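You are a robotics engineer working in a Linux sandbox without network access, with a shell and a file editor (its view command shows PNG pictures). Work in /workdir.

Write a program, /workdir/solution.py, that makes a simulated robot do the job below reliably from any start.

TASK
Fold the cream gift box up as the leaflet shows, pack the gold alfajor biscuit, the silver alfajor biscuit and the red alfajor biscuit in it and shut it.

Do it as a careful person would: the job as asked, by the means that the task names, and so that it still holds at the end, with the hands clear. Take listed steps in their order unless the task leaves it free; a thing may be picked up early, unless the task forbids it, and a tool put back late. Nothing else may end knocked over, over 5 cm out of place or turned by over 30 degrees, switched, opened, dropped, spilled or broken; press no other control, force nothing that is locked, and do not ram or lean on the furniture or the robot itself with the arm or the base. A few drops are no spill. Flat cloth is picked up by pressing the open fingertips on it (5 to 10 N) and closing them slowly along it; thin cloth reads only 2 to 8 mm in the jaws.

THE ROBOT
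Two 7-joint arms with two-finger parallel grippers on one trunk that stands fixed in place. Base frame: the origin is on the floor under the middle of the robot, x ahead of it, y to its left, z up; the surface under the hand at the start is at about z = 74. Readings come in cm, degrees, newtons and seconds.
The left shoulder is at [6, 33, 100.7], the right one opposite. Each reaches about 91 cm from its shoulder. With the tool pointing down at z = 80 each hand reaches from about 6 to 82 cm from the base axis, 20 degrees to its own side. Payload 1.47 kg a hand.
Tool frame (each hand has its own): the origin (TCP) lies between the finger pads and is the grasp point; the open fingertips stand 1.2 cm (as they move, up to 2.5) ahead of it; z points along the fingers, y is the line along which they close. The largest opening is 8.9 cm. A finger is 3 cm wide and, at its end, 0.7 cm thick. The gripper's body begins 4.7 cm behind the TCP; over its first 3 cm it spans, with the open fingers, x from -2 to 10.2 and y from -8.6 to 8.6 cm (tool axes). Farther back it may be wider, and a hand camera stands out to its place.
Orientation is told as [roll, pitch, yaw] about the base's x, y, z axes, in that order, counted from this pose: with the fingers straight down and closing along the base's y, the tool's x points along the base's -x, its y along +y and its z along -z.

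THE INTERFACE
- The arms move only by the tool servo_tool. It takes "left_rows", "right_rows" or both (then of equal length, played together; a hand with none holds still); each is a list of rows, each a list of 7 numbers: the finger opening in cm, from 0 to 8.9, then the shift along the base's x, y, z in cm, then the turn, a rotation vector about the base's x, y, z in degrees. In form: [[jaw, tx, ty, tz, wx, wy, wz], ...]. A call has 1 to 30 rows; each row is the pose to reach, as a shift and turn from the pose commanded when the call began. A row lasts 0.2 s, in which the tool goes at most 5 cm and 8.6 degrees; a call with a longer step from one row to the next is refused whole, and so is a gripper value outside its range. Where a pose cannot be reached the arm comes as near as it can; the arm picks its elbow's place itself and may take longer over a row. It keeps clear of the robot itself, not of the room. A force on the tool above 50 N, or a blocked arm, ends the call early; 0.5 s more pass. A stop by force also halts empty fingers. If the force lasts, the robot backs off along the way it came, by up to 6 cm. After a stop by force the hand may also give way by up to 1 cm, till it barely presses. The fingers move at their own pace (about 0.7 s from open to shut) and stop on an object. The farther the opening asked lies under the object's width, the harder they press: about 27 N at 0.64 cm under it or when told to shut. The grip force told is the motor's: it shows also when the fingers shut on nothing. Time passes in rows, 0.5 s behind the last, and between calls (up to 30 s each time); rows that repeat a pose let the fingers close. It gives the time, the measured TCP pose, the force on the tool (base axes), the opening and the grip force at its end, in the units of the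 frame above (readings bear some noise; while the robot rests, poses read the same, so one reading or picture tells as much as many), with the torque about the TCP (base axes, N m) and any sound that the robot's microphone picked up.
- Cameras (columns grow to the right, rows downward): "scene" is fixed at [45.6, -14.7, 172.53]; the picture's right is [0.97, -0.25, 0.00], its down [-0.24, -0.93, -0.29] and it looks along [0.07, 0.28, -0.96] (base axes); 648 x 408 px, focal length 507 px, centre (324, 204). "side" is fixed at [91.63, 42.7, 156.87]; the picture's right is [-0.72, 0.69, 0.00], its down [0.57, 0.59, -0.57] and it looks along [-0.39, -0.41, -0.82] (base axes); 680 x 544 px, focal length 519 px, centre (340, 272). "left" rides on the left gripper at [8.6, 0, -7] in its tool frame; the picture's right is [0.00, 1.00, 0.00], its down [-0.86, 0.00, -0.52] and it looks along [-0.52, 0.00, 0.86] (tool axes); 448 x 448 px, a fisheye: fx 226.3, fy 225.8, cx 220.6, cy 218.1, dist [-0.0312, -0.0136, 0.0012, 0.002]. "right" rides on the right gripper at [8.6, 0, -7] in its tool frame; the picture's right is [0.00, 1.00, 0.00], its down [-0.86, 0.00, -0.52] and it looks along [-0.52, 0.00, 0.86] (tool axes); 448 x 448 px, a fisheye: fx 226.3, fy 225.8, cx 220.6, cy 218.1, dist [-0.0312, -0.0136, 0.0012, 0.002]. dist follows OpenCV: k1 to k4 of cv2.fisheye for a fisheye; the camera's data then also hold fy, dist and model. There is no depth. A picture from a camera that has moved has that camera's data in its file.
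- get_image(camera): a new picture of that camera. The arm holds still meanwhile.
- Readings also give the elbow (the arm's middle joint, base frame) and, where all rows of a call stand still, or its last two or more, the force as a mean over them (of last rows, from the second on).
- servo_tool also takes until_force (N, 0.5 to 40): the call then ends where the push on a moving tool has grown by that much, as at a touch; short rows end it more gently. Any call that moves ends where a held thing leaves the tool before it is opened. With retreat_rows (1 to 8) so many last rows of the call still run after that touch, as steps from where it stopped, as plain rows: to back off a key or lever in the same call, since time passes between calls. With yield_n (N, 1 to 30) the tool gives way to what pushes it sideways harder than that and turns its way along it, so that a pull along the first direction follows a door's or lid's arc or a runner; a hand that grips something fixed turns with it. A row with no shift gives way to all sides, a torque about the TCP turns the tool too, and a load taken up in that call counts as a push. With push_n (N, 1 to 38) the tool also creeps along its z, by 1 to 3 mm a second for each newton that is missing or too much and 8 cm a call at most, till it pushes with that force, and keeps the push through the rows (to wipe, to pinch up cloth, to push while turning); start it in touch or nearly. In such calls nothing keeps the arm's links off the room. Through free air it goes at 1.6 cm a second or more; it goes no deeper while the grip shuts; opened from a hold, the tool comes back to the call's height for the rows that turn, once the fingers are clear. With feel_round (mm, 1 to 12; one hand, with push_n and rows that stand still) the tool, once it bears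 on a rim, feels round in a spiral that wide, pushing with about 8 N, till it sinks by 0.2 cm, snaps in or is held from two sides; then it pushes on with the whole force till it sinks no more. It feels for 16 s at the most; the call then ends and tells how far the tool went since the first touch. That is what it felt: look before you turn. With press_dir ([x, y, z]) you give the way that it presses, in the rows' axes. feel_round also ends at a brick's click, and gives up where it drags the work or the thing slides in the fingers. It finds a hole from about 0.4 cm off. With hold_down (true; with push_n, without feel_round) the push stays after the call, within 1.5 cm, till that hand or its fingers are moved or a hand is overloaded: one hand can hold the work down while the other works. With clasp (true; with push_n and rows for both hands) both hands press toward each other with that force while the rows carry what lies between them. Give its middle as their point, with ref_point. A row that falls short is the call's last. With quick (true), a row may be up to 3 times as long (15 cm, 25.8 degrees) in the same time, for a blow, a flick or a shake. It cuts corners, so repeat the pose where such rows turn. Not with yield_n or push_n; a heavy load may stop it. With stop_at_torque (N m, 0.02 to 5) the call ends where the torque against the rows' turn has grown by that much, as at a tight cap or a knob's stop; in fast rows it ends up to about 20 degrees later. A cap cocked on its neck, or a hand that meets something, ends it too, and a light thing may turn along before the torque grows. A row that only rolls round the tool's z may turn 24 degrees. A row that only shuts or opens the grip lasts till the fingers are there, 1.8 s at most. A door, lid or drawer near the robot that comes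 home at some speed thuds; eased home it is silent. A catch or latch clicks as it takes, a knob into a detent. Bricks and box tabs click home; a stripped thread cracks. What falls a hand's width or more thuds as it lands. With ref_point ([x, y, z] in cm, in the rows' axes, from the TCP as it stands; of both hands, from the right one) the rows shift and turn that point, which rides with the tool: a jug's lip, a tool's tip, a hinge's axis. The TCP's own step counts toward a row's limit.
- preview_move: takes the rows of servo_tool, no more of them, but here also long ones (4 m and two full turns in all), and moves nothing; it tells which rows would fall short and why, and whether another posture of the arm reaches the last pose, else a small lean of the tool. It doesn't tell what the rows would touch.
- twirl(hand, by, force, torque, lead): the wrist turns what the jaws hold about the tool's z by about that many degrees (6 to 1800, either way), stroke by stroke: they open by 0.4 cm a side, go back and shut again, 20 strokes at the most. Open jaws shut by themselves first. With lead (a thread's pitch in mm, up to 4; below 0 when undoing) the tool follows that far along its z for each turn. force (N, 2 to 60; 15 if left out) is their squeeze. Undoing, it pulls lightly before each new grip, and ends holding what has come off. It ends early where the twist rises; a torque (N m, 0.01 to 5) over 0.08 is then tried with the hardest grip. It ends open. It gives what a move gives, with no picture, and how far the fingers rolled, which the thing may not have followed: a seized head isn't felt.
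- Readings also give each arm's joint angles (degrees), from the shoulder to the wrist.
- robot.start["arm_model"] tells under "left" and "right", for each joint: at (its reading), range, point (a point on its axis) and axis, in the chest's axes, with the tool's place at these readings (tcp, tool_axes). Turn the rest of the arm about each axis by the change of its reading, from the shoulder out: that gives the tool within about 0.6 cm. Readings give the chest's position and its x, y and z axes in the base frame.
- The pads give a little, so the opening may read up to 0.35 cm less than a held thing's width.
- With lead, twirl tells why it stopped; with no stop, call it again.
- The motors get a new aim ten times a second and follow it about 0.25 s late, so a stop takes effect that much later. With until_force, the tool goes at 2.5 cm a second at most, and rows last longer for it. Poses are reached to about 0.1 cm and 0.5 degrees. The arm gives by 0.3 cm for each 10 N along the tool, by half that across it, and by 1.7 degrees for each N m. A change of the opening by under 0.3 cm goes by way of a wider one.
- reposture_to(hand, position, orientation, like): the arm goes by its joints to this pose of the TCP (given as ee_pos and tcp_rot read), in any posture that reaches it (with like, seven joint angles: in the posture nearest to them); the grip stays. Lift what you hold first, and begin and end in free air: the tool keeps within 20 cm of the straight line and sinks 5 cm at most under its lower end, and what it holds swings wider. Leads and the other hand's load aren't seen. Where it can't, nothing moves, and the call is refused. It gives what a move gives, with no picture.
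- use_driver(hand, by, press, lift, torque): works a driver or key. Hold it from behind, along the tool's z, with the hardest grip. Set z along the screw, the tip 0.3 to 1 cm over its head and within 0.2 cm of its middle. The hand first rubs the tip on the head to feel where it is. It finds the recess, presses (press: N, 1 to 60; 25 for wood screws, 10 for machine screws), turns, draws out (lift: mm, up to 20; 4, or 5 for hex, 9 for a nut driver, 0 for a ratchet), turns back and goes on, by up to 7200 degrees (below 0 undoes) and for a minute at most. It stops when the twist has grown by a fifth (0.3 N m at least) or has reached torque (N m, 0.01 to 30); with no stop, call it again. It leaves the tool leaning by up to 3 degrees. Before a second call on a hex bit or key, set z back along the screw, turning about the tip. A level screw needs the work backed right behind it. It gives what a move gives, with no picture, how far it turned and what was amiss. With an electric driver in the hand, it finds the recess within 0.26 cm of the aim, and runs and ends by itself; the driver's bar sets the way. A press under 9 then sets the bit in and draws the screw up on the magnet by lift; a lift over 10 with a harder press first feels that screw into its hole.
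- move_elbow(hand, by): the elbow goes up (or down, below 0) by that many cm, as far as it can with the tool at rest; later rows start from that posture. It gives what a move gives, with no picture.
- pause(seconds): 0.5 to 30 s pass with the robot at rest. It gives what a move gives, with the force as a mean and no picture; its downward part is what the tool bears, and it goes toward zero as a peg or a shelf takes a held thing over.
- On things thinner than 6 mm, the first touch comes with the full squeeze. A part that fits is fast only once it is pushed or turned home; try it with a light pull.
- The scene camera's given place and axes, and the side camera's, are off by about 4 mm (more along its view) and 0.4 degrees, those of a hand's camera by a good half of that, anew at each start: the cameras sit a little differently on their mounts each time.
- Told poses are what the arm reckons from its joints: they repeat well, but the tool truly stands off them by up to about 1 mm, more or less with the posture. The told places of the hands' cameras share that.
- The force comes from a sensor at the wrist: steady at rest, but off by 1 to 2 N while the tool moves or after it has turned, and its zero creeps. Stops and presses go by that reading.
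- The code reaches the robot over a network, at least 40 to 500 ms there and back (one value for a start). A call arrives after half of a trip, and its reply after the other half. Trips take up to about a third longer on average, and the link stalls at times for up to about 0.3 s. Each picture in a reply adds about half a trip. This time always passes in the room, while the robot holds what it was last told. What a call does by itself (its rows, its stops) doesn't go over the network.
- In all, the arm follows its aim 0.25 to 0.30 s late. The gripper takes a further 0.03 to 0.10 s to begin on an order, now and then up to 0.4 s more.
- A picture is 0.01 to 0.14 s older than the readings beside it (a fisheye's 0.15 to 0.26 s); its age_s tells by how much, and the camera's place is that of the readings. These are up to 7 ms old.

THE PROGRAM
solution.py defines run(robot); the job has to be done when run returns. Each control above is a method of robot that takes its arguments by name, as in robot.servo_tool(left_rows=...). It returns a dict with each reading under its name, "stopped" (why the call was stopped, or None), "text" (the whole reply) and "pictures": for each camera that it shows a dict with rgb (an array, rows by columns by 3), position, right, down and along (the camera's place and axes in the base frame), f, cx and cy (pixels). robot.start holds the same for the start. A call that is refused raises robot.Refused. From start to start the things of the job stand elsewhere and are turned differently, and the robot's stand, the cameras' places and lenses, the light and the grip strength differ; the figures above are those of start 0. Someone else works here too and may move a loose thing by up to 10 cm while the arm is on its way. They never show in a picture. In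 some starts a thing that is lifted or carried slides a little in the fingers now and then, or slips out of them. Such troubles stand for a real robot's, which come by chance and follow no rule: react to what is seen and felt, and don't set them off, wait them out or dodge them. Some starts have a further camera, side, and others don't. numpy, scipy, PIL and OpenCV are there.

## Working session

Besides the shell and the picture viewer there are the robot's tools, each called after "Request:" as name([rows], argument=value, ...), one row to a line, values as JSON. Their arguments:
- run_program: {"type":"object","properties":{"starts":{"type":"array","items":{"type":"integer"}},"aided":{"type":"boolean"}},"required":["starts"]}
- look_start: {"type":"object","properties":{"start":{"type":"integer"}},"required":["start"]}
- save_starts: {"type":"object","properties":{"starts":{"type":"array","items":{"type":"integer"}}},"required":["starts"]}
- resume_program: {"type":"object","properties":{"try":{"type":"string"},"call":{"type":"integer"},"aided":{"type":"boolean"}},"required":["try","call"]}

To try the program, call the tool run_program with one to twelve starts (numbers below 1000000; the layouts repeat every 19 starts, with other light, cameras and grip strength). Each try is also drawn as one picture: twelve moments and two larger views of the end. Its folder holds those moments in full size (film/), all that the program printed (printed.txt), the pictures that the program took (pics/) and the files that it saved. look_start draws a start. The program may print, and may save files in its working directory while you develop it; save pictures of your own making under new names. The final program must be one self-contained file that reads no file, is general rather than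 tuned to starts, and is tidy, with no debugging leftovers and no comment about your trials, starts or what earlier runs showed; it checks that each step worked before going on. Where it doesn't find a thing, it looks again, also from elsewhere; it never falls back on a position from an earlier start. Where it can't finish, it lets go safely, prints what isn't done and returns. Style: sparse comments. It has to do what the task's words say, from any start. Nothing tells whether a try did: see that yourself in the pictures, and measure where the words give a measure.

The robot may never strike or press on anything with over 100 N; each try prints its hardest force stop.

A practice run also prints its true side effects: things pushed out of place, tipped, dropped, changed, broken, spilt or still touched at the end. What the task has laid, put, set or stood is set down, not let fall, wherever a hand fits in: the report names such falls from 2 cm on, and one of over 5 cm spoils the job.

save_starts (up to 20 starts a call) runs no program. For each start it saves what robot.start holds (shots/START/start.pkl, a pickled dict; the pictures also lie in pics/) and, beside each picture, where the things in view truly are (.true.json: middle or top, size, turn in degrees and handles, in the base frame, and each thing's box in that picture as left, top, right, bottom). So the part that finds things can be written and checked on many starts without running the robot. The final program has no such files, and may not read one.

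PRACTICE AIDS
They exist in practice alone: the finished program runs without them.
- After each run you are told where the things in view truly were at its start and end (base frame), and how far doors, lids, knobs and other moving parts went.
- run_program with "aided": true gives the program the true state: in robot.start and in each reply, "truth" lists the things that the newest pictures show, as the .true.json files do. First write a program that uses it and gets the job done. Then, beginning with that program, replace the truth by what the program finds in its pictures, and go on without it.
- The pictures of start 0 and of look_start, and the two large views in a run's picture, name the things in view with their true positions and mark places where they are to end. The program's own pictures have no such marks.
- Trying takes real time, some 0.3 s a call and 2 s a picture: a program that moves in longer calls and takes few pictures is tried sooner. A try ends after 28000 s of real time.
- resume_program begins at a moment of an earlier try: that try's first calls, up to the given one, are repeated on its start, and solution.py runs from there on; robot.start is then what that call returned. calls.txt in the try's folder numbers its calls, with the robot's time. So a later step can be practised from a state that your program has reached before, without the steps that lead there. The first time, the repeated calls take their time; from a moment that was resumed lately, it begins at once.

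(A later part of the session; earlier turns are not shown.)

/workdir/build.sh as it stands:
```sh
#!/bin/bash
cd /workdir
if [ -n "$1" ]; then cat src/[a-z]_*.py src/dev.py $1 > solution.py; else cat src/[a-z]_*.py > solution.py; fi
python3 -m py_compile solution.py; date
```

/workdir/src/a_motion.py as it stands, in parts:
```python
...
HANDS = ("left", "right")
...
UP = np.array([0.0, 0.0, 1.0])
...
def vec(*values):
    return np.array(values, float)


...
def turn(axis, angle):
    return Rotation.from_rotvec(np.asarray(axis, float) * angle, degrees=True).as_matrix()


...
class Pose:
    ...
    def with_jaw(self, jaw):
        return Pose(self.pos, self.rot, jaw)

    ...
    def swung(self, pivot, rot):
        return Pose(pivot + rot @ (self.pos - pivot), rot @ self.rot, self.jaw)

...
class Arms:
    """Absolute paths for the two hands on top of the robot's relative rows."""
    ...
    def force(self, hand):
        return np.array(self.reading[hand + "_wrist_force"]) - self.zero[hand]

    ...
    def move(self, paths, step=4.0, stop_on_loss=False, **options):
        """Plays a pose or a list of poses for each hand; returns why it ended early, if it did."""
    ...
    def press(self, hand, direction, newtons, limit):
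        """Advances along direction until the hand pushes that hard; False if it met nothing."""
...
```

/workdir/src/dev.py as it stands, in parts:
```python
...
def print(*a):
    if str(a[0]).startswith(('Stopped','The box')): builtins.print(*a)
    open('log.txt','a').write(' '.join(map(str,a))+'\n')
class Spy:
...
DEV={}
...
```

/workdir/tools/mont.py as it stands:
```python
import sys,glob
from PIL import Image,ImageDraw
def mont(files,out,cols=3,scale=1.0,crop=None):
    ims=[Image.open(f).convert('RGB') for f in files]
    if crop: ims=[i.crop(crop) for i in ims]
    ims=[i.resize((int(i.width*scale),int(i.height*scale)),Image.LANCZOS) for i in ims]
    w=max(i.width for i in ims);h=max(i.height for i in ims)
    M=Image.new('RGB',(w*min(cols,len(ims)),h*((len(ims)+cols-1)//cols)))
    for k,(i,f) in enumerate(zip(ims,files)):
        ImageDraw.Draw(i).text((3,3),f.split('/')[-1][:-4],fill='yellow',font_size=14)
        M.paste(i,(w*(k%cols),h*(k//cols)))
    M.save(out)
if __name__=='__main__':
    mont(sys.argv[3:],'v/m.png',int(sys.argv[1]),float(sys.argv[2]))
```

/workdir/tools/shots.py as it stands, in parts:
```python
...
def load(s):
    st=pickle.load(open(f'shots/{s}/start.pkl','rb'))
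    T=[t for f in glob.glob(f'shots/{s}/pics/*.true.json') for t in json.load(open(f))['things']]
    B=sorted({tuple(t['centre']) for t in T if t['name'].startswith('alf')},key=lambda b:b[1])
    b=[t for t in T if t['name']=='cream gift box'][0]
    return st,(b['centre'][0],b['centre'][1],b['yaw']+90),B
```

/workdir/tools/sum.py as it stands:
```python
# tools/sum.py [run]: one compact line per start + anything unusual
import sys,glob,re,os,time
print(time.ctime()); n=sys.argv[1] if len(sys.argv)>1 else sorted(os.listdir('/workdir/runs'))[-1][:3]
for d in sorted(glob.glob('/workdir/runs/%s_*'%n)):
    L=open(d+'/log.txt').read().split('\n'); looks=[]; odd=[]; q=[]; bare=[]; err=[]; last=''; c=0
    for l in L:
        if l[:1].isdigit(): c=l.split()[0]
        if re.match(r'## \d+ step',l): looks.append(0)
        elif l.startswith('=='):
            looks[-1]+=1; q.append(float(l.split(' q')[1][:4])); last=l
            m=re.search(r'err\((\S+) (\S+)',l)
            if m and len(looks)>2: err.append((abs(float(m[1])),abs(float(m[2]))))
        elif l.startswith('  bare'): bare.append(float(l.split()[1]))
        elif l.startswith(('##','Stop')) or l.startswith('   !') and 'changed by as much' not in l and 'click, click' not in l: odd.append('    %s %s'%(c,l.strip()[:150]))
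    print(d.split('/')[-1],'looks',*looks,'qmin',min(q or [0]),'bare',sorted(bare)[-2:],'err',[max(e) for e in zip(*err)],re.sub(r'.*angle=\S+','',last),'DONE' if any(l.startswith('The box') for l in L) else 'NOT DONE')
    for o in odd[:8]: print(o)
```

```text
truly, at the start (base frame, cm): cream gift box middle [58.9, -1.4, 74.1], turned -28.0 degrees; alfajor biscuit middle [51.1, 29.9, 74.9], turned -167.0 degrees; cream gift box inside top [59.0, -1.2, 74.3], turned -28.0 degrees; alfajor biscuit middle [70.9, -22.5, 74.9], turned 142.0 degrees; alfajor biscuit middle [75.2, 28.6, 74.9], turned 118.0 degrees; cream gift box inner wall middle [52.9, -12.6, 74.1], turned to -0.0 degrees (shut 90.0, open 0.0); cream gift box wall top middle [54.0, -10.5, 74.1], turned to -0.0 degrees (shut 90.0, open 0.0); cream gift box left front ear middle [44.3, -2.6, 74.1], turned to -0.0 degrees (shut 90.0, open 0.0); cream gift box front wall middle [55.2, -8.3, 74.1], turned to -0.0 degrees (shut 90.0, open 0.0); cream gift box left lid wing middle [56.3, 17.5, 74.1], turned to 0.0 degrees (shut 90.0, open 0.0); cream gift box left back ear middle [51.8, 11.3, 74.1], turned to 0.0 degrees (shut 90.0, open 0.0); cream gift box left side middle [48.1, 4.5, 74.1], turned to 0.0 degrees (shut 90.0, open 0.0); cream gift box right front ear middle [65.9, -14.3, 74.1], turned to -0.0 degrees (shut 90.0, open 0.0); cream gift box right side middle [69.8, -7.2, 74.1], turned to 0.0 degrees (shut 90.0, open 0.0); cream gift box lid middle [66.1, 11.9, 74.1], turned to -0.0 degrees (shut 90.0, open 0.0); cream gift box back wall middle [62.6, 5.5, 74.1], turned to -0.0 degrees (shut 90.0, open 0.0)
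truly, at the end (base frame, cm): cream gift box middle [55.6, 1.0, 74.1], turned 0.0 degrees; alfajor biscuit middle [49.5, 1.5, 75.2], turned -77.0 degrees; cream gift box inside top [55.6, 1.1, 74.3], turned 0.0 degrees; alfajor biscuit middle [61.2, 0.9, 75.2], turned -129.0 degrees; alfajor biscuit middle [55.7, 1.5, 75.2], turned -153.0 degrees; cream gift box left back ear middle [47.9, 6.4, 76.3], turned to 89.3 degrees (shut 90.0, open 0.0); cream gift box back wall middle [55.7, 6.7, 76.3], turned to 87.0 degrees (shut 90.0, open 0.0); cream gift box wall top middle [55.6, -4.4, 78.5], turned to 87.1 degrees (shut 90.0, open 0.0); cream gift box left front ear middle [48.1, -4.3, 76.3], turned to 89.5 degrees (shut 90.0, open 0.0); cream gift box front wall middle [55.6, -4.7, 76.3], turned to 89.3 degrees (shut 90.0, open 0.0); cream gift box inner wall middle [55.6, -4.0, 76.4], turned to 91.9 degrees (shut 90.0, open 0.0); cream gift box lid flap middle [55.6, -3.6, 76.7], turned to 86.4 degrees (shut 90.0, open 0.0); cream gift box lid middle [55.6, 1.7, 78.4], turned to 93.0 degrees (shut 90.0, open 0.0); cream gift box left lid wing middle [46.0, 1.5, 76.9], turned to 92.3 degrees (shut 90.0, open 0.0); cream gift box left side middle [45.5, 1.0, 76.3], turned to 89.5 degrees (shut 90.0, open 0.0); cream gift box right back ear middle [63.4, 6.3, 76.3], turned to 89.3 degrees (shut 90.0, open 0.0)
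truly, parts that move: cream gift box inner wall turns from 90 (shut) to 0 (open) degrees: -0 at the start, -1.6 to 108.5 on the way, 91.9 at the end; cream gift box wall top turns from 90 (shut) to 0 (open) degrees: -0 at the start, -0.5 to 97.8 on the way, 87.1 at the end; cream gift box left front ear turns from 90 (shut) to 0 (open) degrees: -0 at the start, -7.6 to 145.7 on the way, 89.5 at the end; cream gift box front wall turns from 90 (shut) to 0 (open) degrees: -0 at the start, -0 to 90.8 on the way, 89.3 at the end; cream gift box left lid wing turns from 90 (shut) to 0 (open) degrees: 0 at the start, -0.1 to 157 on the way, 92.3 at the end; cream gift box left back ear turns from 90 (shut) to 0 (open) degrees: 0 at the start, -7.6 to 147.4 on the way, 89.3 at the end; cream gift box left side turns from 90 (shut) to 0 (open) degrees: 0 at the start, -0.1 to 138 on the way, 89.5 at the end; cream gift box right front ear turns from 90 (shut) to 0 (open) degrees: -0 at the start, -8.1 to 145.3 on the way, 89.5 at the end
The box is folded, packed and shut.

start 16: the program ran to its end; ended at 1070 s after 512 calls; force stops 0; side effects: none; picture: runs/040_start16/film.png
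truly, at the start (base frame, cm): cream gift box middle [53.2, -7.1, 74.1], turned -112.0 degrees; alfajor biscuit middle [41.1, 14.7, 74.9], turned 162.0 degrees; cream gift box inside top [53.3, -7.1, 74.3], turned -112.0 degrees; alfajor biscuit middle [45.2, -31.1, 74.9], turned 154.0 degrees; alfajor biscuit middle [62.8, 11.8, 74.9], turned 107.0 degrees; cream gift box left front ear middle [50.4, 7.4, 74.1], turned to -0.0 degrees (shut 90.0, open 0.0); cream gift box inner wall middle [41.4, -2.2, 74.1], turned to -0.0 degrees (shut 90.0, open 0.0); cream gift box left side middle [57.9, 4.3, 74.1], turned to 0.0 degrees (shut 90.0, open 0.0); cream gift box right front ear middle [41.1, -15.4, 74.1], turned to -0.0 degrees (shut 90.0, open 0.0); cream gift box wall top middle [43.6, -3.1, 74.1], turned to -0.0 degrees (shut 90.0, open 0.0); cream gift box right side middle [48.5, -18.5, 74.1], turned to 0.0 degrees (shut 90.0, open 0.0); cream gift box front wall middle [45.9, -4.1, 74.1], turned to -0.0 degrees (shut 90.0, open 0.0); cream gift box right back ear middle [55.7, -21.4, 74.1], turned to 0.0 degrees (shut 90.0, open 0.0); cream gift box left back ear middle [65.0, 1.3, 74.1], turned to 0.0 degrees (shut 90.0, open 0.0); cream gift box right lid wing middle [63.1, -23.3, 74.1], turned to 0.0 degrees (shut 90.0, open 0.0); cream gift box back wall middle [60.4, -10.0, 74.1], turned to -0.0 degrees (shut 90.0, open 0.0)
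truly, at the end (base frame, cm): cream gift box middle [54.1, 1.0, 74.1], turned 0.0 degrees; alfajor biscuit middle [48.2, 1.4, 75.2], turned -108.0 degrees; cream gift box inside top [54.1, 1.1, 74.3], turned 0.0 degrees; alfajor biscuit middle [59.7, 1.0, 75.2], turned -117.0 degrees; alfajor biscuit middle [54.3, 1.5, 75.2], turned -162.0 degrees; cream gift box left back ear middle [46.4, 6.3, 76.3], turned to 89.3 degrees (shut 90.0, open 0.0); cream gift box back wall middle [54.1, 6.7, 76.3], turned to 87.0 degrees (shut 90.0, open 0.0); cream gift box wall top middle [54.1, -4.4, 78.5], turned to 87.9 degrees (shut 90.0, open 0.0); cream gift box left front ear middle [46.7, -4.4, 76.3], turned to 89.5 degrees (shut 90.0, open 0.0); cream gift box front wall middle [54.1, -4.7, 76.3], turned to 89.3 degrees (shut 90.0, open 0.0); cream gift box inner wall middle [54.1, -4.0, 76.4], turned to 91.1 degrees (shut 90.0, open 0.0); cream gift box lid flap middle [54.1, -3.6, 76.8], turned to 86.6 degrees (shut 90.0, open 0.0); cream gift box lid middle [54.1, 1.7, 78.5], turned to 92.7 degrees (shut 90.0, open 0.0); cream gift box right back ear middle [61.9, 6.3, 76.3], turned to 89.3 degrees (shut 90.0, open 0.0); cream gift box left lid wing middle [44.5, 1.4, 76.9], turned to 93.7 degrees (shut 90.0, open 0.0); cream gift box left side middle [44.0, 1.0, 76.3], turned to 89.5 degrees (shut 90.0, open 0.0)
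truly, parts that move: cream gift box left front ear turns from 90 (shut) to 0 (open) degrees: -0 at the start, -8.7 to 145.2 on the way, 89.5 at the end; cream gift box inner wall turns from 90 (shut) to 0 (open) degrees: -0 at the start, -1.3 to 109.5 on the way, 91.1 at the end; cream gift box left side turns from 90 (shut) to 0 (open) degrees: 0 at the start, -0.1 to 138.5 on the way, 89.5 at the end; cream gift box right front ear turns from 90 (shut) to 0 (open) degrees: -0 at the start, -8.1 to 146.9 on the way, 89.5 at the end; cream gift box wall top turns from 90 (shut) to 0 (open) degrees: -0 at the start, -0.7 to 98.2 on the way, 87.9 at the end; cream gift box right side turns from 90 (shut) to 0 (open) degrees: 0 at the start, 0 to 138.2 on the way, 89 at the end; cream gift box front wall turns from 90 (shut) to 0 (open) degrees: -0 at the start, -0 to 91.1 on the way, 89.3 at the end; cream gift box right back ear turns from 90 (shut) to 0 (open) degrees: 0 at the start, -8.1 to 146.9 on the way, 89.3 at the end
The box is folded, packed and shut.

start 18: the program ran to its end; ended at 1002 s after 529 calls; force stops 0; side effects: none; picture: runs/040_start18/film.png
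truly, at the start (base frame, cm): cream gift box middle [58.3, -5.0, 74.1], turned -58.0 degrees; alfajor biscuit middle [44.5, 15.5, 74.9], turned 36.0 degrees; cream gift box inside top [58.4, -4.9, 74.3], turned -58.0 degrees; alfajor biscuit middle [65.9, -27.8, 74.9], turned 11.0 degrees; alfajor biscuit middle [66.0, 32.6, 74.9], turned 133.0 degrees; cream gift box inner wall middle [47.4, -11.7, 74.1], turned to -0.0 degrees (shut 90.0, open 0.0); cream gift box wall top middle [49.5, -10.4, 74.1], turned to -0.0 degrees (shut 90.0, open 0.0); cream gift box front wall middle [51.6, -9.1, 74.1], turned to -0.0 degrees (shut 90.0, open 0.0); cream gift box left front ear middle [45.0, 1.2, 74.1], turned to -0.0 degrees (shut 90.0, open 0.0); cream gift box right front ear middle [57.9, -19.7, 74.1], turned to -0.0 degrees (shut 90.0, open 0.0); cream gift box left side middle [51.8, 5.5, 74.1], turned to 0.0 degrees (shut 90.0, open 0.0); cream gift box right side middle [64.8, -15.5, 74.1], turned to 0.0 degrees (shut 90.0, open 0.0); cream gift box back wall middle [64.9, -0.9, 74.1], turned to -0.0 degrees (shut 90.0, open 0.0); cream gift box left back ear middle [58.4, 9.5, 74.1], turned to 0.0 degrees (shut 90.0, open 0.0); cream gift box right back ear middle [71.3, -11.4, 74.1], turned to 0.0 degrees (shut 90.0, open 0.0); cream gift box left lid wing middle [65.4, 12.6, 74.1], turned to 0.0 degrees (shut 90.0, open 0.0)
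truly, at the end (base frame, cm): cream gift box middle [54.1, 1.1, 74.1], turned 0.0 degrees; alfajor biscuit middle [54.1, 1.7, 75.2], turned 112.0 degrees; cream gift box inside top [54.1, 1.3, 74.3], turned 0.0 degrees; alfajor biscuit middle [59.8, 0.9, 75.2], turned 99.0 degrees; alfajor biscuit middle [48.2, 1.5, 75.2], turned -137.0 degrees; cream gift box left back ear middle [46.4, 6.5, 76.3], turned to 89.3 degrees (shut 90.0, open 0.0); cream gift box back wall middle [54.1, 6.9, 76.3], turned to 87.1 degrees (shut 90.0, open 0.0); cream gift box wall top middle [54.1, -4.3, 78.5], turned to 88.8 degrees (shut 90.0, open 0.0); cream gift box left front ear middle [46.6, -4.2, 76.3], turned to 89.5 degrees (shut 90.0, open 0.0); cream gift box front wall middle [54.1, -4.6, 76.3], turned to 89.3 degrees (shut 90.0, open 0.0); cream gift box inner wall middle [54.1, -3.9, 76.4], turned to 90.2 degrees (shut 90.0, open 0.0); cream gift box lid flap middle [54.1, -3.4, 76.6], turned to 86.0 degrees (shut 90.0, open 0.0); cream gift box lid middle [54.1, 1.8, 78.4], turned to 93.5 degrees (shut 90.0, open 0.0); cream gift box right back ear middle [61.9, 6.4, 76.3], turned to 89.3 degrees (shut 90.0, open 0.0); cream gift box left lid wing middle [44.5, 1.6, 76.8], turned to 94.6 degrees (shut 90.0, open 0.0); cream gift box left side middle [43.9, 1.1, 76.3], turned to 89.8 degrees (shut 90.0, open 0.0)
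truly, parts that move: cream gift box inner wall turns from 90 (shut) to 0 (open) degrees: -0 at the start, -1.7 to 108.3 on the way, 90.2 at the end; cream gift box wall top turns from 90 (shut) to 0 (open) degrees: -0 at the start, -0.6 to 96.9 on the way, 88.8 at the end; cream gift box front wall turns from 90 (shut) to 0 (open) degrees: -0 at the start, -0 to 91.2 on the way, 89.3 at the end; cream gift box left front ear turns from 90 (shut) to 0 (open) degrees: -0 at the start, -10.6 to 148.5 on the way, 89.5 at the end; cream gift box right front ear turns from 90 (shut) to 0 (open) degrees: -0 at the start, -9.9 to 147 on the way, 89.5 at the end; cream gift box left side turns from 90 (shut) to 0 (open) degrees: 0 at the start, -0.1 to 139.4 on the way, 89.8 at the end; cream gift box right side turns from 90 (shut) to 0 (open) degrees: 0 at the start, 0 to 139.1 on the way, 89.1 at the end; cream gift box back wall turns from 90 (shut) to 0 (open) degrees: -0 at the start, -0.1 to 90.6 on the way, 87.1 at the end
The box is folded, packed and shut.
```

```bash
cd /workdir && python3 tools/sum.py
```

```text
Wed Dec 23 02:09:31 2026
040_start1 looks 2 4 2 2 3 1 5 4 2 qmin 0.87 bare [0.0, 0.004] err [0.18, 0.17]  back wall=82.2/87 lid=94.7/93 flap=88.0/86 DONE
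    396 ## hunt gold
040_start10 looks 1 6 2 2 3 1 5 3 2 qmin 0.8 bare [0.0, 0.004] err [0.15, 0.2]  back wall=86.9/87 lid=105.0/93 flap=88.0/86 DONE
040_start11 looks 1 4 2 2 3 1 5 3 2 qmin 0.94 bare [0.0, 0.005] err [0.18, 0.22]  back wall=83.8/87 lid=93.9/93 flap=88.8/86 DONE
    216 ! ['stopped in row 2 (right hand): the held thing left the tool; the commanded pose is now the measured one']
    217 ! ['stopped in row 5 (right hand): the held thing left the tool; the commanded pose is now the measured one']
    438 ! ['stopped in row 3 (right hand): the held thing left the tool; the commanded pose is now the measured one']
040_start12 looks 1 5 2 2 3 1 5 3 2 qmin 0.72 bare [0.0, 0.003] err [0.08, 0.15]  back wall=84.6/87 lid=94.0/93 flap=88.8/86 DONE
    44 ! ['stopped in row 9 (left hand): the held thing left the tool; the commanded pose is now the measured one']
    269 ! ['stopped in row 3 (right hand): the held thing left the tool; the commanded pose is now the measured one']
    271 ! ['stopped in row 3 (right hand): the held thing left the tool; the commanded pose is now the measured one']
040_start14 looks 1 4 2 2 3 1 5 3 2 qmin 0.92 bare [0.0, 0.004] err [0.12, 0.17]  back wall=85.4/87 lid=93.2/93 flap=88.8/86 DONE
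    35 ! ['stopped in row 3 (left hand): the force on the tool passed its limit at 50 N (the readings are from after the stop); the commanded pose is now the
    35 ## FAILED a move ended early (stopped in row 3 (left hand): the force on the tool passed its limit at 50 N (the readings are from after the stop); the
040_start16 looks 1 4 2 2 3 1 5 3 2 qmin 0.89 bare [0.0, 0.002] err [0.11, 0.15]  back wall=86.8/87 lid=91.8/93 flap=88.8/87 DONE
040_start17 looks 1 6 2 2 3 1 5 4 2 qmin 0.85 bare [0.0, 0.004] err [0.25, 0.26]  back wall=81.1/87 lid=113.9/93 flap=67.9/86 DONE
    473 ! ['stopped in row 9 (left hand): the held thing left the tool; the commanded pose is now the measured one']
    481 ## hunt gold
    528 ! ['stopped in row 12 (right hand): the held thing left the tool; the commanded pose is now the measured one']
    536 ## hunt silver
040_start18 looks 1 4 2 2 3 1 5 3 2 qmin 0.88 bare [0.0, 0.004] err [0.26, 0.13]  back wall=83.5/87 lid=105.1/94 flap=63.4/86 DONE
    236 ! ['stopped in row 3 (right hand): the held thing left the tool; the commanded pose is now the measured one']
040_start3 looks 1 5 2 2 3 1 5 3 2 qmin 0.87 bare [0.0, 0.005] err [0.26, 0.22]  back wall=78.7/87 lid=114.7/93 flap=66.0/86 DONE
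    472 ! ['stopped in row 10 (right hand): the held thing left the tool; the commanded pose is now the measured one']
    480 ## hunt silver
040_start5 looks 1 4 2 2 3 1 5 3 2 qmin 0.72 bare [0.0, 0.004] err [0.2, 0.16]  back wall=85.2/87 lid=91.7/93 flap=88.0/87 DONE
040_start6 looks 1 7 2 2 3 1 5 3 2 qmin 0.75 bare [0.003, 0.004] err [0.32, 0.19]  back wall=83.1/87 lid=96.4/93 flap=88.8/87 DONE
    311 ! ['stopped in row 3 (right hand): the held thing left the tool; the commanded pose is now the measured one']
```

```bash
cd /workdir; cp -r src exp/src_040; tools/L 040_start14 22 44 260; echo; grep -h -B1 -A1 "fetch.* g[0-9]" runs/040_start{17,3,12}/log.txt | grep -v '^--' | cut -c1-80 | grep -E " g[0-9]|left the" | head -70
```

```text
22 40s approach L(56.5 18.7 1.54 w0.0) R(69.8 -6.9 1.58 w0.0) Fr(0 -0 2)
  bare 0.000
26 45s bear_down L(56.5 18.7 0.23 w0.0) Fl(-2 2 9) Fr(0 -0 1) box[59.0, -1.5, 74.2] 62/0
27 47s bear_down Fl(-2 2 9) R(69.7 -7.0 0.23 w0.0) Fr(-1 -1 8) box[59.0, -1.5, 74.1] 62/0
28 48s press Fl(-1 2 8) R(69.7 -7.0 0.22 w0.0) Fr(-3 -2 11)
29 50s slide_blank L(51.4 16.9 0.23 w0.0) Fl(2 1 7) R(64.6 -8.7 0.22 w0.0) Fr(3 1 8) box[54.7, -3.0, 74.2] 62/0
30 52s press L(51.4 16.9 0.22 w0.0) Fl(0 2 11) Fr(3 1 9) box[54.7, -3.0, 74.1] 62/0
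31 53s press Fl(1 2 11) R(64.6 -8.7 0.21 w0.0) Fr(1 -0 11)
32 56s slide_blank L(56.9 17.3 0.23 w0.0) Fl(-6 2 13) R(60.8 -11.1 0.21 w0.0) Fr(4 0 12) box[53.9, -2.7, 74.1] 45/0
33 57s press L(56.9 17.3 0.23 w0.0) Fl(-5 1 10) Fr(4 0 12)
34 60s slide_blank L(62.6 16.0 0.22 w0.0) Fl(-4 3 10) R(56.3 -12.1 0.21 w0.0) Fr(4 -1 12) box[53.2, -1.9, 74.1] 28/0
35 62s slide_blank L(62.7 15.9 0.25 w0.0) R(56.2 -12.1 0.20 w0.0) Fr(-0 -1 2) box[53.1, -1.9, 74.2] 27/0
   ! ['stopped in row 3 (left hand): the force on the tool passed its limit at 50 N (the readings are from after the stop); the commanded pose is now the measured one']
## FAILED a move ended early (stopped in row 3 (left hand): the force on the tool passed its limit at 50 N (the readings are from after the stop); the commanded pose is now the measured one)
36 64s let_go L(62.7 16.0 0.26 w1.5) Fl(1 1 2) R(56.2 -12.1 0.22 w1.5) Fr(0 0 3) box[53.1, -2.1, 74.1] 27/0
37 66s let_go L(62.7 15.9 8.16 w1.5) R(56.2 -12.1 8.12 w1.5) box[53.1, -2.1, 74.2] 27/0
38 68s let_go L(47.0 29.0 22.48 w0.0) R(47.0 -29.0 22.53 w0.0)
39 71s pair L(54.6 13.4 21.27 w0.0) R(54.7 -7.7 21.27 w0.0) Fr(1 -0 1)
== 42 fit q0.94 err(-0.14 0.45 0.1) x=53.0 y=-1.7 angle=27.1
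  b gold [51.   30.41] [-0.1   0.51]
  b silver [ 70.63 -21.27] [-0.27  1.23]
  b red [75.16 28.96] [-0.04  0.36]

22 36s fetch L(54.5 19.3 7.98 w8.0) R(47.0 -29.0 22.51 w0.0) w0.00 g19.3
27 43s fetch L(54.0 19.3 0.39 w5.2) w5.15 g4.1 Fr(-0 1 -0)
28 45s fetch L(51.4 32.0 1.53 w5.2) w5.15 g3.8 Fr(-0 2 0)
29 47s fetch L(51.6 31.9 0.37 w5.2) w5.15 g4.3 Fl(1 0 1) Fr(0 2 -0)
38 60s fetch L(72.1 21.4 8.02 w8.0) R(47.0 -29.0 22.50 w0.0) w0.00 g19.6 Fr(0 1 
43 68s fetch L(71.8 21.0 0.38 w5.2) w5.15 g4.3 Fr(0 1 -0)
44 70s fetch L(67.4 30.0 1.52 w5.2) w5.15 g4.7 Fr(0 1 -0)
45 72s fetch L(67.5 30.0 0.37 w5.2) w5.15 g5.0 Fr(0 1 -0)
431 824s fetch L(67.7 30.0 8.25 w8.1) R(47.0 -29.0 22.54 w0.0) w0.00 g22.7 BW=42
436 831s fetch L(67.2 29.9 0.43 w5.2) w5.15 g3.7
437 835s fetch L(50.5 21.1 1.58 w5.2) w5.15 g3.8 Fr(0 1 -0) FW=89 IW=93 WT=86
438 837s fetch L(50.5 21.0 0.34 w5.2) w5.15 g3.7 Fl(-0 -1 1)
447 850s fetch L(50.6 21.0 7.97 w8.0) R(47.0 -29.0 22.52 w0.0) w0.00 g23.1
452 858s fetch L(50.6 21.0 0.35 w5.1) w5.12 g5.2
453 862s fetch L(51.1 0.9 3.12 w5.1) w5.12 g5.3 RBE=85 RS=89
454 865s fetch L(51.1 0.9 0.63 w5.1) w5.12 g5.2 Fl(-0 0 2) Fr(0 1 -0)
467 884s fetch L(51.7 31.9 8.04 w8.1) R(46.9 -29.0 22.49 w0.0) w0.00 g22.7 Fr(0 
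472 892s fetch L(51.8 31.6 0.35 w5.1) w5.12 g4.4 Fr(0 1 -0)
473 894s fetch L(51.5 24.6 2.90 w4.9) w4.92 g0.0 Fr(0 1 -0) LF=54
   ! ['stopped in row 9 (left hand): the held thing left the tool; the commanded
502 936s fetch L(51.9 32.2 7.93 w8.0) R(47.0 -29.0 22.49 w0.0) w0.00 g22.7 Fr(0 
507 943s fetch L(51.9 32.0 0.29 w5.1) w5.12 g3.4
508 948s fetch L(51.0 6.7 3.07 w5.1) w5.08 g3.6 Fr(0 1 -0) RBE=85
509 951s fetch L(51.1 6.7 0.56 w5.1) w5.12 g3.8
522 971s fetch L(47.0 29.0 22.48 w0.0) w0.00 g22.6 R(78.2 -24.8 8.32 w8.0) Fr(0 
527 979s fetch R(78.0 -24.7 0.62 w5.1) w5.12 g5.9
528 982s fetch R(62.3 -21.9 1.74 w5.0) w4.95 g0.1 FW=89 IW=93 RFE=90 WT=86
   ! ['stopped in row 12 (right hand): the held thing left the tool; the command
545 1006s fetch L(47.0 29.0 22.50 w0.0) w0.00 g22.5 R(70.3 -23.5 8.11 w8.1) BW=4
550 1013s fetch R(70.2 -23.5 0.37 w5.1) w5.12 g3.6
551 1016s fetch R(50.9 -20.1 1.50 w5.1) w5.12 g3.1 FW=89 IW=93 WT=86
552 1018s fetch R(51.0 -20.0 0.34 w5.1) w5.12 g3.5 Fr(-0 1 1) LFE=90
561 1032s fetch L(47.0 29.0 22.48 w0.0) w0.00 g22.9 R(51.1 -20.1 8.00 w8.0)
566 1040s fetch R(50.9 -20.3 0.33 w5.1) w5.12 g3.7
567 1044s fetch R(51.0 -5.0 3.10 w5.1) w5.12 g4.3 LBE=86 LFE=90
568 1046s fetch R(51.1 -4.9 0.62 w5.1) w5.12 g3.8
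22 33s fetch L(72.2 19.3 8.03 w8.1) R(47.0 -28.9 22.49 w0.0) w0.00 g22.2 Fr(1 -4
27 40s fetch L(71.7 19.0 0.36 w5.2) w5.15 g3.5 Fr(1 -4 -0)
28 43s fetch L(67.5 38.4 2.89 w5.2) w5.15 g3.7 Fr(1 -4 -1)
29 46s fetch L(67.5 38.5 0.35 w5.2) w5.15 g4.1 Fr(1 -4 -0)
394 713s fetch L(63.9 28.0 7.98 w8.0) R(47.0 -29.0 22.50 w0.0) w0.00 g21.3 Fr(1 
399 720s fetch L(63.5 28.1 0.37 w5.2) w5.15 g4.9 Fr(1 -4 -1)
400 722s fetch L(51.5 22.0 1.51 w5.2) w5.15 g4.0 Fr(1 -4 -0) FW=89 WT=87
401 724s fetch L(51.5 21.9 0.33 w5.2) w5.15 g4.1 Fr(1 -4 -0)
410 735s fetch L(51.4 22.0 8.01 w8.0) R(47.0 -29.0 22.56 w0.0) w0.00 g21.5 Fr(1 
415 742s fetch L(51.5 22.0 0.34 w5.2) w5.15 g3.4 Fr(1 -4 -0)
416 746s fetch L(51.4 0.9 3.17 w5.2) w5.15 g3.2 Fr(1 -4 -0) RBE=85 RS=89
417 749s fetch L(51.4 0.9 0.62 w5.2) w5.15 g3.5 Fr(1 -4 -1)
430 767s fetch L(67.8 38.2 8.05 w8.0) R(47.0 -28.9 22.56 w0.0) w0.00 g21.0 Fr(1 
435 773s fetch L(67.4 38.6 0.34 w5.2) w5.15 g3.4 Fr(1 -4 -1)
436 777s fetch L(51.5 22.0 1.56 w5.2) w5.15 g2.8 Fr(0 -4 -1) BW=42 LF=55
437 778s fetch L(51.5 22.0 0.31 w5.2) w5.15 g3.2 Fr(1 -4 -1)
446 791s fetch L(51.5 22.0 7.99 w8.0) R(47.1 -29.0 22.55 w0.0) w0.00 g21.3 Fr(1 
451 799s fetch L(51.7 22.0 0.38 w5.2) w5.15 g4.4 Fr(1 -4 -0)
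452 802s fetch L(51.4 6.7 3.16 w5.2) w5.15 g4.5 Fr(1 -4 -1) RBE=85
453 805s fetch L(51.5 6.7 0.66 w5.2) w5.15 g4.6 Fr(1 -4 -0)
466 823s fetch L(47.0 29.0 22.57 w0.0) w0.00 g22.7 R(63.4 -42.1 8.04 w8.0) Fr(1 
471 830s fetch R(63.2 -41.9 0.42 w5.2) w5.15 g4.3
472 832s fetch R(57.8 -32.3 1.49 w4.9) w4.92 g0.0 BW=42 RFE=90
   ! ['stopped in row 10 (right hand): the held thing left the tool; the command
489 854s fetch L(47.0 29.0 22.53 w0.0) w0.00 g22.8 R(61.7 -33.4 8.03 w8.0)
494 860s fetch R(61.7 -33.4 0.37 w5.2) w5.15 g3.6
495 863s fetch R(51.0 -20.0 1.54 w5.2) w5.15 g3.2 FW=89 IW=92 LF=55
496 865s fetch R(51.0 -20.0 0.36 w5.2) w5.15 g3.1
505 878s fetch L(47.0 29.0 22.58 w0.0) w0.00 g22.5 R(51.1 -19.9 8.03 w8.0)
510 885s fetch R(51.0 -20.0 0.40 w5.2) w5.15 g5.1
511 889s fetch R(51.3 -4.9 3.09 w5.2) w5.15 g4.4 LBE=85
512 891s fetch R(51.4 -4.8 0.66 w5.2) w5.15 g4.6 Fr(-1 -1 2)
22 33s fetch L(53.0 27.3 8.08 w8.0) Fl(3 -4 3) R(47.0 -29.0 22.51 w0.0) w0.00 g2
27 40s fetch L(52.7 27.2 0.31 w5.1) w5.13 g4.2
```

```bash
cd /workdir && cat > exp/e36.py <<'P'
def run(robot):
    DEV['r']=r=Spy(robot); arms=Arms(r)
    for h in HANDS: arms.aim[h]=arms.aim[h].with_jaw(0)
    middle=vec(56.9,0.5,74)
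    for i in range(14):
        why=arms.move({h:arms.aim[h].swung(middle,turn(UP,-1)) for h in HANDS},1)
        if why or max(np.linalg.norm(arms.force(h)) for h in HANDS)>35: break
    r.get_image(camera='scene')
P
./build.sh exp/e36.py; python3 -c "
import pickle;s=pickle.load(open('runs/040_start14/state1.pkl','rb'));print(s['middle'],s['table']['edge'])"
```

```text
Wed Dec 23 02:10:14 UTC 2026
[55.5  1.  74. ] 43.5
```

Request:
resume_program(try="040_start14", call=34, aided=true)

```text
start 14: the program ran to its end; ended at 79 s after 16 calls; force stops 0; side effects: gift is still touched; gift left dust is still touched; gift right side is still touched; picture: runs/041_start14/film.png
truly, at the start (base frame, cm): cream gift box middle [58.9, -1.4, 74.1], turned -28.0 degrees; alfajor biscuit middle [51.1, 29.9, 74.9], turned -167.0 degrees; cream gift box inside top [59.0, -1.2, 74.3], turned -28.0 degrees; alfajor biscuit middle [70.9, -22.5, 74.9], turned 142.0 degrees; alfajor biscuit middle [75.2, 28.6, 74.9], turned 118.0 degrees; cream gift box inner wall middle [52.9, -12.6, 74.1], turned to -0.0 degrees (shut 90.0, open 0.0); cream gift box wall top middle [54.0, -10.5, 74.1], turned to -0.0 degrees (shut 90.0, open 0.0); cream gift box left front ear middle [44.3, -2.6, 74.1], turned to -0.0 degrees (shut 90.0, open 0.0); cream gift box front wall middle [55.2, -8.3, 74.1], turned to -0.0 degrees (shut 90.0, open 0.0); cream gift box left lid wing middle [56.3, 17.5, 74.1], turned to 0.0 degrees (shut 90.0, open 0.0); cream gift box left back ear middle [51.8, 11.3, 74.1], turned to 0.0 degrees (shut 90.0, open 0.0); cream gift box left side middle [48.1, 4.5, 74.1], turned to 0.0 degrees (shut 90.0, open 0.0); cream gift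 box right front ear middle [65.9, -14.3, 74.1], turned to -0.0 degrees (shut 90.0, open 0.0); cream gift box right side middle [69.8, -7.2, 74.1], turned to 0.0 degrees (shut 90.0, open 0.0); cream gift box lid middle [66.1, 11.9, 74.1], turned to -0.0 degrees (shut 90.0, open 0.0); cream gift box back wall middle [62.6, 5.5, 74.1], turned to -0.0 degrees (shut 90.0, open 0.0)
truly, at the end (base frame, cm): cream gift box middle [53.0, -1.1, 74.1], turned -75.0 degrees; alfajor biscuit middle [51.1, 29.9, 74.9], turned -167.0 degrees; cream gift box inside top [53.2, -1.0, 74.3], turned -75.0 degrees; alfajor biscuit middle [70.9, -22.5, 74.9], turned 142.0 degrees; alfajor biscuit middle [75.2, 28.6, 74.9], turned 118.0 degrees; cream gift box left lid wing middle [64.8, 13.8, 74.1], turned to -0.0 degrees (shut 90.0, open 0.0); cream gift box right side middle [56.3, -13.0, 74.1], turned to 0.0 degrees (shut 90.0, open 0.0); cream gift box right front ear middle [48.5, -15.1, 74.2], turned to 0.1 degrees (shut 90.0, open 0.0); cream gift box left back ear middle [57.2, 12.8, 74.2], turned to 0.2 degrees (shut 90.0, open 0.0); cream gift box right back ear middle [63.7, -10.9, 74.2], turned to 0.3 degrees (shut 90.0, open 0.0); cream gift box lid middle [67.6, 2.9, 74.1], turned to -0.0 degrees (shut 90.0, open 0.0); cream gift box front wall middle [45.5, -3.2, 74.2], turned to 0.0 degrees (shut 90.0, open 0.0); cream gift box lid flap middle [74.2, 4.7, 74.2], turned to 0.4 degrees (shut 90.0, open 0.0); cream gift box wall top middle [43.1, -3.8, 74.2], turned to -0.0 degrees (shut 90.0, open 0.0); cream gift box back wall middle [60.6, 1.0, 74.1], turned to 0.0 degrees (shut 90.0, open 0.0); cream gift box inner wall middle [40.7, -4.5, 74.2], turned to -0.0 degrees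 (shut 90.0, open 0.0)
truly, parts that move: cream gift box inner wall turns from 90 (shut) to 0 (open) degrees: -0 at the start, -0 to -0 on the way, -0 at the end; cream gift box wall top turns from 90 (shut) to 0 (open) degrees: -0 at the start, -0 to -0 on the way, -0 at the end; cream gift box left front ear turns from 90 (shut) to 0 (open) degrees: -0 at the start, -0 to -0 on the way, -0 at the end; cream gift box front wall turns from 90 (shut) to 0 (open) degrees: -0 at the start, -0 to 0.1 on the way, 0 at the end; cream gift box left lid wing turns from 90 (shut) to 0 (open) degrees: 0 at the start, -0.1 to 0 on the way, -0 at the end; cream gift box left back ear turns from 90 (shut) to 0 (open) degrees: 0 at the start, 0 to 0.2 on the way, 0.2 at the end; cream gift box left side turns from 90 (shut) to 0 (open) degrees: 0 at the start, 0 to 0 on the way, 0 at the end; cream gift box right front ear turns from 90 (shut) to 0 (open) degrees: -0 at the start, -0 to 0.1 on the way, 0.1 at the end
```

```bash
cd /workdir && cut -c1-170 runs/041_start14/log.txt; python3 tools/mont.py 1 1.6 runs/041_start14/pics/*scene.png; ls runs/041_start14/pics
```

```text
1 62s __init__ Fl(-4 3 10) Fr(4 -1 12) box[53.2, -1.9, 74.1] 28/0
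2 63s run L(62.9 15.8 0.21 w0.0) Fl(-4 2 10) R(56.0 -12.1 0.21 w0.0) Fr(4 -1 12) box[53.2, -1.9, 74.1] 27/0
3 64s run L(63.1 15.7 0.22 w0.0) Fl(-3 2 9) R(55.8 -12.1 0.21 w0.0) Fr(5 -2 12) box[53.2, -1.8, 74.1] 26/0
4 65s run L(63.4 15.6 0.23 w0.0) Fl(-4 2 10) R(55.6 -12.1 0.24 w0.0) Fr(5 -2 13) box[53.1, -1.8, 74.1] 25/0
5 66s run L(63.6 15.5 0.21 w0.0) Fl(-5 3 10) R(55.4 -12.1 0.22 w0.0) Fr(3 -2 13) box[53.1, -1.7, 74.1] 24/0
6 68s run L(64.0 15.4 0.23 w0.0) Fl(-4 2 10) R(55.2 -12.0 0.24 w0.0) Fr(5 -2 12) box[53.1, -1.6, 74.1] 23/0
7 69s run L(64.2 15.3 0.23 w0.0) Fl(-3 2 9) R(55.0 -12.0 0.21 w0.0) Fr(4 -3 13)
8 70s run L(64.5 15.1 0.21 w0.0) Fl(-3 2 9) R(54.8 -12.0 0.22 w0.0) Fr(5 -2 12) box[53.1, -1.5, 74.1] 22/0
9 71s run L(64.7 15.0 0.22 w0.0) Fl(-4 3 11) R(54.5 -12.0 0.19 w0.0) Fr(3 -3 15) box[53.1, -1.5, 74.1] 21/0
10 72s run L(65.0 14.9 0.22 w0.0) Fl(-4 3 10) R(54.3 -11.9 0.19 w0.0) Fr(4 -2 14) box[53.1, -1.4, 74.1] 20/0
11 73s run L(65.2 14.7 0.23 w0.0) Fl(-4 2 9) R(54.1 -11.9 0.21 w0.0) Fr(4 -4 14) box[53.0, -1.3, 74.1] 19/0
12 74s run L(65.5 14.6 0.21 w0.0) Fl(-3 3 10) R(53.9 -11.8 0.21 w0.0) Fr(4 -3 13) box[53.1, -1.3, 74.1] 18/0
13 76s run L(65.7 14.5 0.22 w0.0) Fl(-3 3 10) R(53.7 -11.7 0.20 w0.0) Fr(3 -4 13) box[53.0, -1.2, 74.1] 17/0
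14 77s run L(66.0 14.3 0.24 w0.0) Fl(-3 2 9) R(53.4 -11.7 0.20 w0.0) Fr(4 -3 13) box[53.0, -1.2, 74.1] 16/0
15 78s run L(66.2 14.2 0.22 w0.0) Fl(-4 3 9) R(53.2 -11.6 0.22 w0.0) Fr(4 -4 14) box[53.0, -1.1, 74.1] 15/0
063_scene.json
063_scene.png
```

```bash
cd /workdir && cat > tools/paths.py <<'P'
import pickle
def load(d):
    out={}
    with open('/workdir/runs/%s/paths.pkl'%d,'rb') as f:
        while True:
            try: n,p=pickle.load(f); out[n]=p
            except EOFError: return out
P
python3 - <<'P'
import sys; sys.path.insert(0,'tools'); from paths import load
import numpy as np
np.set_printoptions(precision=2,suppress=True,linewidth=200)
P=load('040_start14')
for n in (32,33,34,35):
    for h in ('left','right'): print(n,h,[p[0] for p in P[n][h]][:4],'..',P[n][h][-1][0],len(P[n][h]))
for l in open('runs/040_start14/joints.txt'):
    e=eval(l)
    if 31<=e[0]<=36: print(e[0],e[2],e[3],e[4],e[5])
P
```

```text
32 left [array([51.07, 16.93, 76.06]), array([51.65, 17.07, 76.06]), array([52.22, 17.21, 76.06]), array([52.8 , 17.31, 76.06])] .. [56.92 17.48 76.06] 11
32 right [array([64.31, -8.8 , 75.86]), array([63.95, -9.1 , 75.86]), array([63.59, -9.4 , 75.86]), array([63.21, -9.68, 75.86])] .. [ 60.33 -11.26  75.86] 11
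33 left [array([56.92, 17.48, 76.25])] .. [56.92 17.48 76.25] 1
33 right [array([ 60.33, -11.26,  75.86])] .. [ 60.33 -11.26  75.86] 1
34 left [array([56.92, 17.48, 76.25]), array([57.51, 17.41, 76.25]), array([58.1 , 17.33, 76.25]), array([58.68, 17.22, 76.25])] .. [62.6  15.94 76.25] 11
34 right [array([ 60.33, -11.26,  75.86]), array([ 59.89, -11.42,  75.86]), array([ 59.44, -11.58,  75.86]), array([ 58.99, -11.7 ,  75.86])] .. [ 55.74 -12.18  75.86] 11
35 left [array([62.6 , 15.94, 76.25]), array([63.12, 15.67, 76.25]), array([63.65, 15.39, 76.25]), array([64.15, 15.08, 76.25])] .. [67.37 12.51 76.25] 11
35 right [array([ 55.74, -12.18,  75.86]), array([ 55.26, -12.17,  75.86]), array([ 54.79, -12.16,  75.86]), array([ 54.33, -12.12,  75.86])] .. [ 51.11 -11.43  75.86] 11
31 [-36.8, 38.9, 57.9, 122.9, -48.8, 45.1, 83.8] [25.1, 41.71, 121.81] [51.39, 16.93, 76.7] [0.2, 0.4, -149.3]
32 [-33.9, 47.8, 57.4, 110.3, -51.5, 52.4, 60.1] [28.1, 42.51, 118.3] [56.88, 17.3, 76.71] [0.3, 0.0, -169.9]
33 [-33.9, 47.8, 57.4, 110.2, -51.4, 52.4, 60.0] [28.1, 42.51, 118.3] [56.9, 17.3, 76.71] [0.3, -0.1, -169.9]
34 [-26.8, 56.6, 56.9, 94.4, -54.1, 60.3, 37.3] [31.19, 40.81, 114.4] [62.6, 15.95, 76.7] [-0.3, 0.1, 169.7]
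35 [-26.7, 56.6, 56.9, 94.3, -54.0, 60.4, 36.9] [31.19, 40.81, 114.4] [62.67, 15.91, 76.73] [-0.3, 0.1, 169.3]
36 [-26.8, 56.5, 57.0, 94.3, -54.0, 60.4, 36.9] [31.21, 40.81, 114.52] [62.71, 15.94, 76.81] [-0.3, 0.1, 169.3]
```

```bash
cd /workdir && python3 - <<'P'
import sys; sys.path.insert(0,'tools'); from paths import load
import numpy as np
from scipy.spatial.transform import Rotation as R
P=load('040_start14')
rows={h+'_rows':[[0.0,*(p[0]-P[34][h][-1][0]).tolist(),*R.from_matrix(p[1]@P[34][h][-1][1].T).as_rotvec(degrees=True).tolist()] for p in P[35][h]] for h in P[35]}
open('exp/e36.py','w').write('''
def run(robot):
    DEV['r']=r=Spy(robot)
    x=r.servo_tool(**%r); print(x['text'][:1200])
'''%rows)
P
./build.sh exp/e36.py
```

```text
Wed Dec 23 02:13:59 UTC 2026
```

Request:
resume_program(try="040_start14", call=34, aided=true)

```text
start 14: the program ran to its end; ended at 62 s after 1 calls; force stops 1, the hardest at 50 N; side effects: gift is still touched; gift left dust is still touched; picture: runs/042_start14/film.png
truly, at the start (base frame, cm): cream gift box middle [58.9, -1.4, 74.1], turned -28.0 degrees; alfajor biscuit middle [51.1, 29.9, 74.9], turned -167.0 degrees; cream gift box inside top [59.0, -1.2, 74.3], turned -28.0 degrees; alfajor biscuit middle [70.9, -22.5, 74.9], turned 142.0 degrees; alfajor biscuit middle [75.2, 28.6, 74.9], turned 118.0 degrees; cream gift box inner wall middle [52.9, -12.6, 74.1], turned to -0.0 degrees (shut 90.0, open 0.0); cream gift box wall top middle [54.0, -10.5, 74.1], turned to -0.0 degrees (shut 90.0, open 0.0); cream gift box left front ear middle [44.3, -2.6, 74.1], turned to -0.0 degrees (shut 90.0, open 0.0); cream gift box front wall middle [55.2, -8.3, 74.1], turned to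 -0.0 degrees (shut 90.0, open 0.0); cream gift box left lid wing middle [56.3, 17.5, 74.1], turned to 0.0 degrees (shut 90.0, open 0.0); cream gift box left back ear middle [51.8, 11.3, 74.1], turned to 0.0 degrees (shut 90.0, open 0.0); cream gift box left side middle [48.1, 4.5, 74.1], turned to 0.0 degrees (shut 90.0, open 0.0); cream gift box right front ear middle [65.9, -14.3, 74.1], turned to -0.0 degrees (shut 90.0, open 0.0); cream gift box right side middle [69.8, -7.2, 74.1], turned to 0.0 degrees (shut 90.0, open 0.0); cream gift box lid middle [66.1, 11.9, 74.1], turned to -0.0 degrees (shut 90.0, open 0.0); cream gift box back wall middle [62.6, 5.5, 74.1], turned to -0.0 degrees (shut 90.0, open 0.0)
truly, at the end (base frame, cm): cream gift box middle [53.1, -1.8, 74.2], turned -63.0 degrees; alfajor biscuit middle [51.1, 29.9, 74.9], turned -167.0 degrees; cream gift box inside top [53.2, -1.8, 74.3], turned -63.0 degrees; alfajor biscuit middle [70.9, -22.5, 74.9], turned 142.0 degrees; alfajor biscuit middle [75.2, 28.6, 74.9], turned 118.0 degrees; cream gift box left lid wing middle [61.6, 15.2, 74.1], turned to -0.0 degrees (shut 90.0, open 0.0); cream gift box right side middle [58.7, -12.8, 74.2], turned to 0.1 degrees (shut 90.0, open 0.0); cream gift box right front ear middle [51.6, -16.5, 74.2], turned to 0.1 degrees (shut 90.0, open 0.0); cream gift box left back ear middle [54.4, 12.6, 74.2], turned to 0.2 degrees (shut 90.0, open 0.0); cream gift box right back ear middle [65.6, -9.2, 74.2], turned to 0.3 degrees (shut 90.0, open 0.0); cream gift box lid middle [66.5, 5.1, 74.1], turned to -0.0 degrees (shut 90.0, open 0.0); cream gift box front wall middle [46.1, -5.4, 74.2], turned to 0.0 degrees (shut 90.0, open 0.0); cream gift box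 lid flap middle [72.6, 8.2, 74.2], turned to 0.4 degrees (shut 90.0, open 0.0); cream gift box wall top middle [43.9, -6.6, 74.2], turned to -0.0 degrees (shut 90.0, open 0.0); cream gift box back wall middle [60.1, 1.7, 74.2], turned to -0.0 degrees (shut 90.0, open 0.0); cream gift box inner wall middle [41.7, -7.7, 74.2], turned to -0.0 degrees (shut 90.0, open 0.0)
truly, parts that move: cream gift box inner wall turns from 90 (shut) to 0 (open) degrees: -0 at the start, -0 to -0 on the way, -0 at the end; cream gift box wall top turns from 90 (shut) to 0 (open) degrees: -0 at the start, -0 to -0 on the way, -0 at the end; cream gift box left front ear turns from 90 (shut) to 0 (open) degrees: -0 at the start, -0 to -0 on the way, -0 at the end; cream gift box front wall turns from 90 (shut) to 0 (open) degrees: -0 at the start, -0 to -0 on the way, 0 at the end; cream gift box left lid wing turns from 90 (shut) to 0 (open) degrees: 0 at the start, -0.1 to 0 on the way, -0 at the end; cream gift box left back ear turns from 90 (shut) to 0 (open) degrees: 0 at the start, 0 to 0.2 on the way, 0.2 at the end; cream gift box left side turns from 90 (shut) to 0 (open) degrees: 0 at the start, 0 to 0 on the way, 0 at the end; cream gift box right front ear turns from 90 (shut) to 0 (open) degrees: -0 at the start, -0 to 0.1 on the way, 0.1 at the end
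```

```bash
cd /workdir && cut -c1-270 runs/042_start14/log.txt | head -5; sed -n 33,37p runs/040_start14/calls.txt; grep -h "^[0-9]* [0-9]*s slide_blank" runs/040_*/log.txt | grep -o 'F[lr]([^)]*)' | tr -d 'Flr()' | awk '$3>4{r=sqrt($1*$1+$2*$2); n++; if($3>15||r>8) print $0}END{print n}' | tr '\n' ';'
```

```text
1 62s run L(62.7 15.9 0.24 w0.0) R(56.2 -12.1 0.25 w0.0) Fr(0 -1 2) box[53.1, -1.8, 74.1] 27/0
   ! ['stopped in row 3 (left hand): the force on the tool passed its limit at 50 N (the readings are from after the stop); the commanded pose is now the measured one']
time_s: 61.7
left_ee_pos: [62.68, 15.89, 76.72]
left_tcp_rot: [-0.3, 0.1, 169.3]
33 57.1 s servo_tool
34 60.3 s servo_tool
35 61.7 s servo_tool
36 63.5 s servo_tool
37 65.6 s servo_tool
8 -3 12;4 -7 9;166;
```

```bash
cd /workdir && cat > exp/e36.py <<'P'
def run(robot):
    DEV['r']=r=Spy(robot); arms=Arms(r)
    for h,z in zip(HANDS,((62.6 , 15.94, 76.25),(55.74, -12.18,  75.86))): arms.aim[h]=Pose(z,arms.aim[h].rot,0)
    middle=vec(55.5,1,74); base=dict(arms.aim); at=0
    for step,opt in ((0.4,dict(until_force=10)),(0.3,dict(until_force=10)),(0.5,dict(until_force=10)),(0.6,{}),(1.0,{})):
      for a in (-14,14):
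        why=arms.move({h:[arms.aim[h].swung(middle,turn(UP,a*t)) for t in np.linspace(0,1,int(4/step)+1)] for h in HANDS},2,**opt)
        print('##',step,a,why)
        if why:
            for h in HANDS: arms.press(h,-UP,10,1)
P
./build.sh exp/e36.py
```

```text
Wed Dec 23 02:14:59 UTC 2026
```

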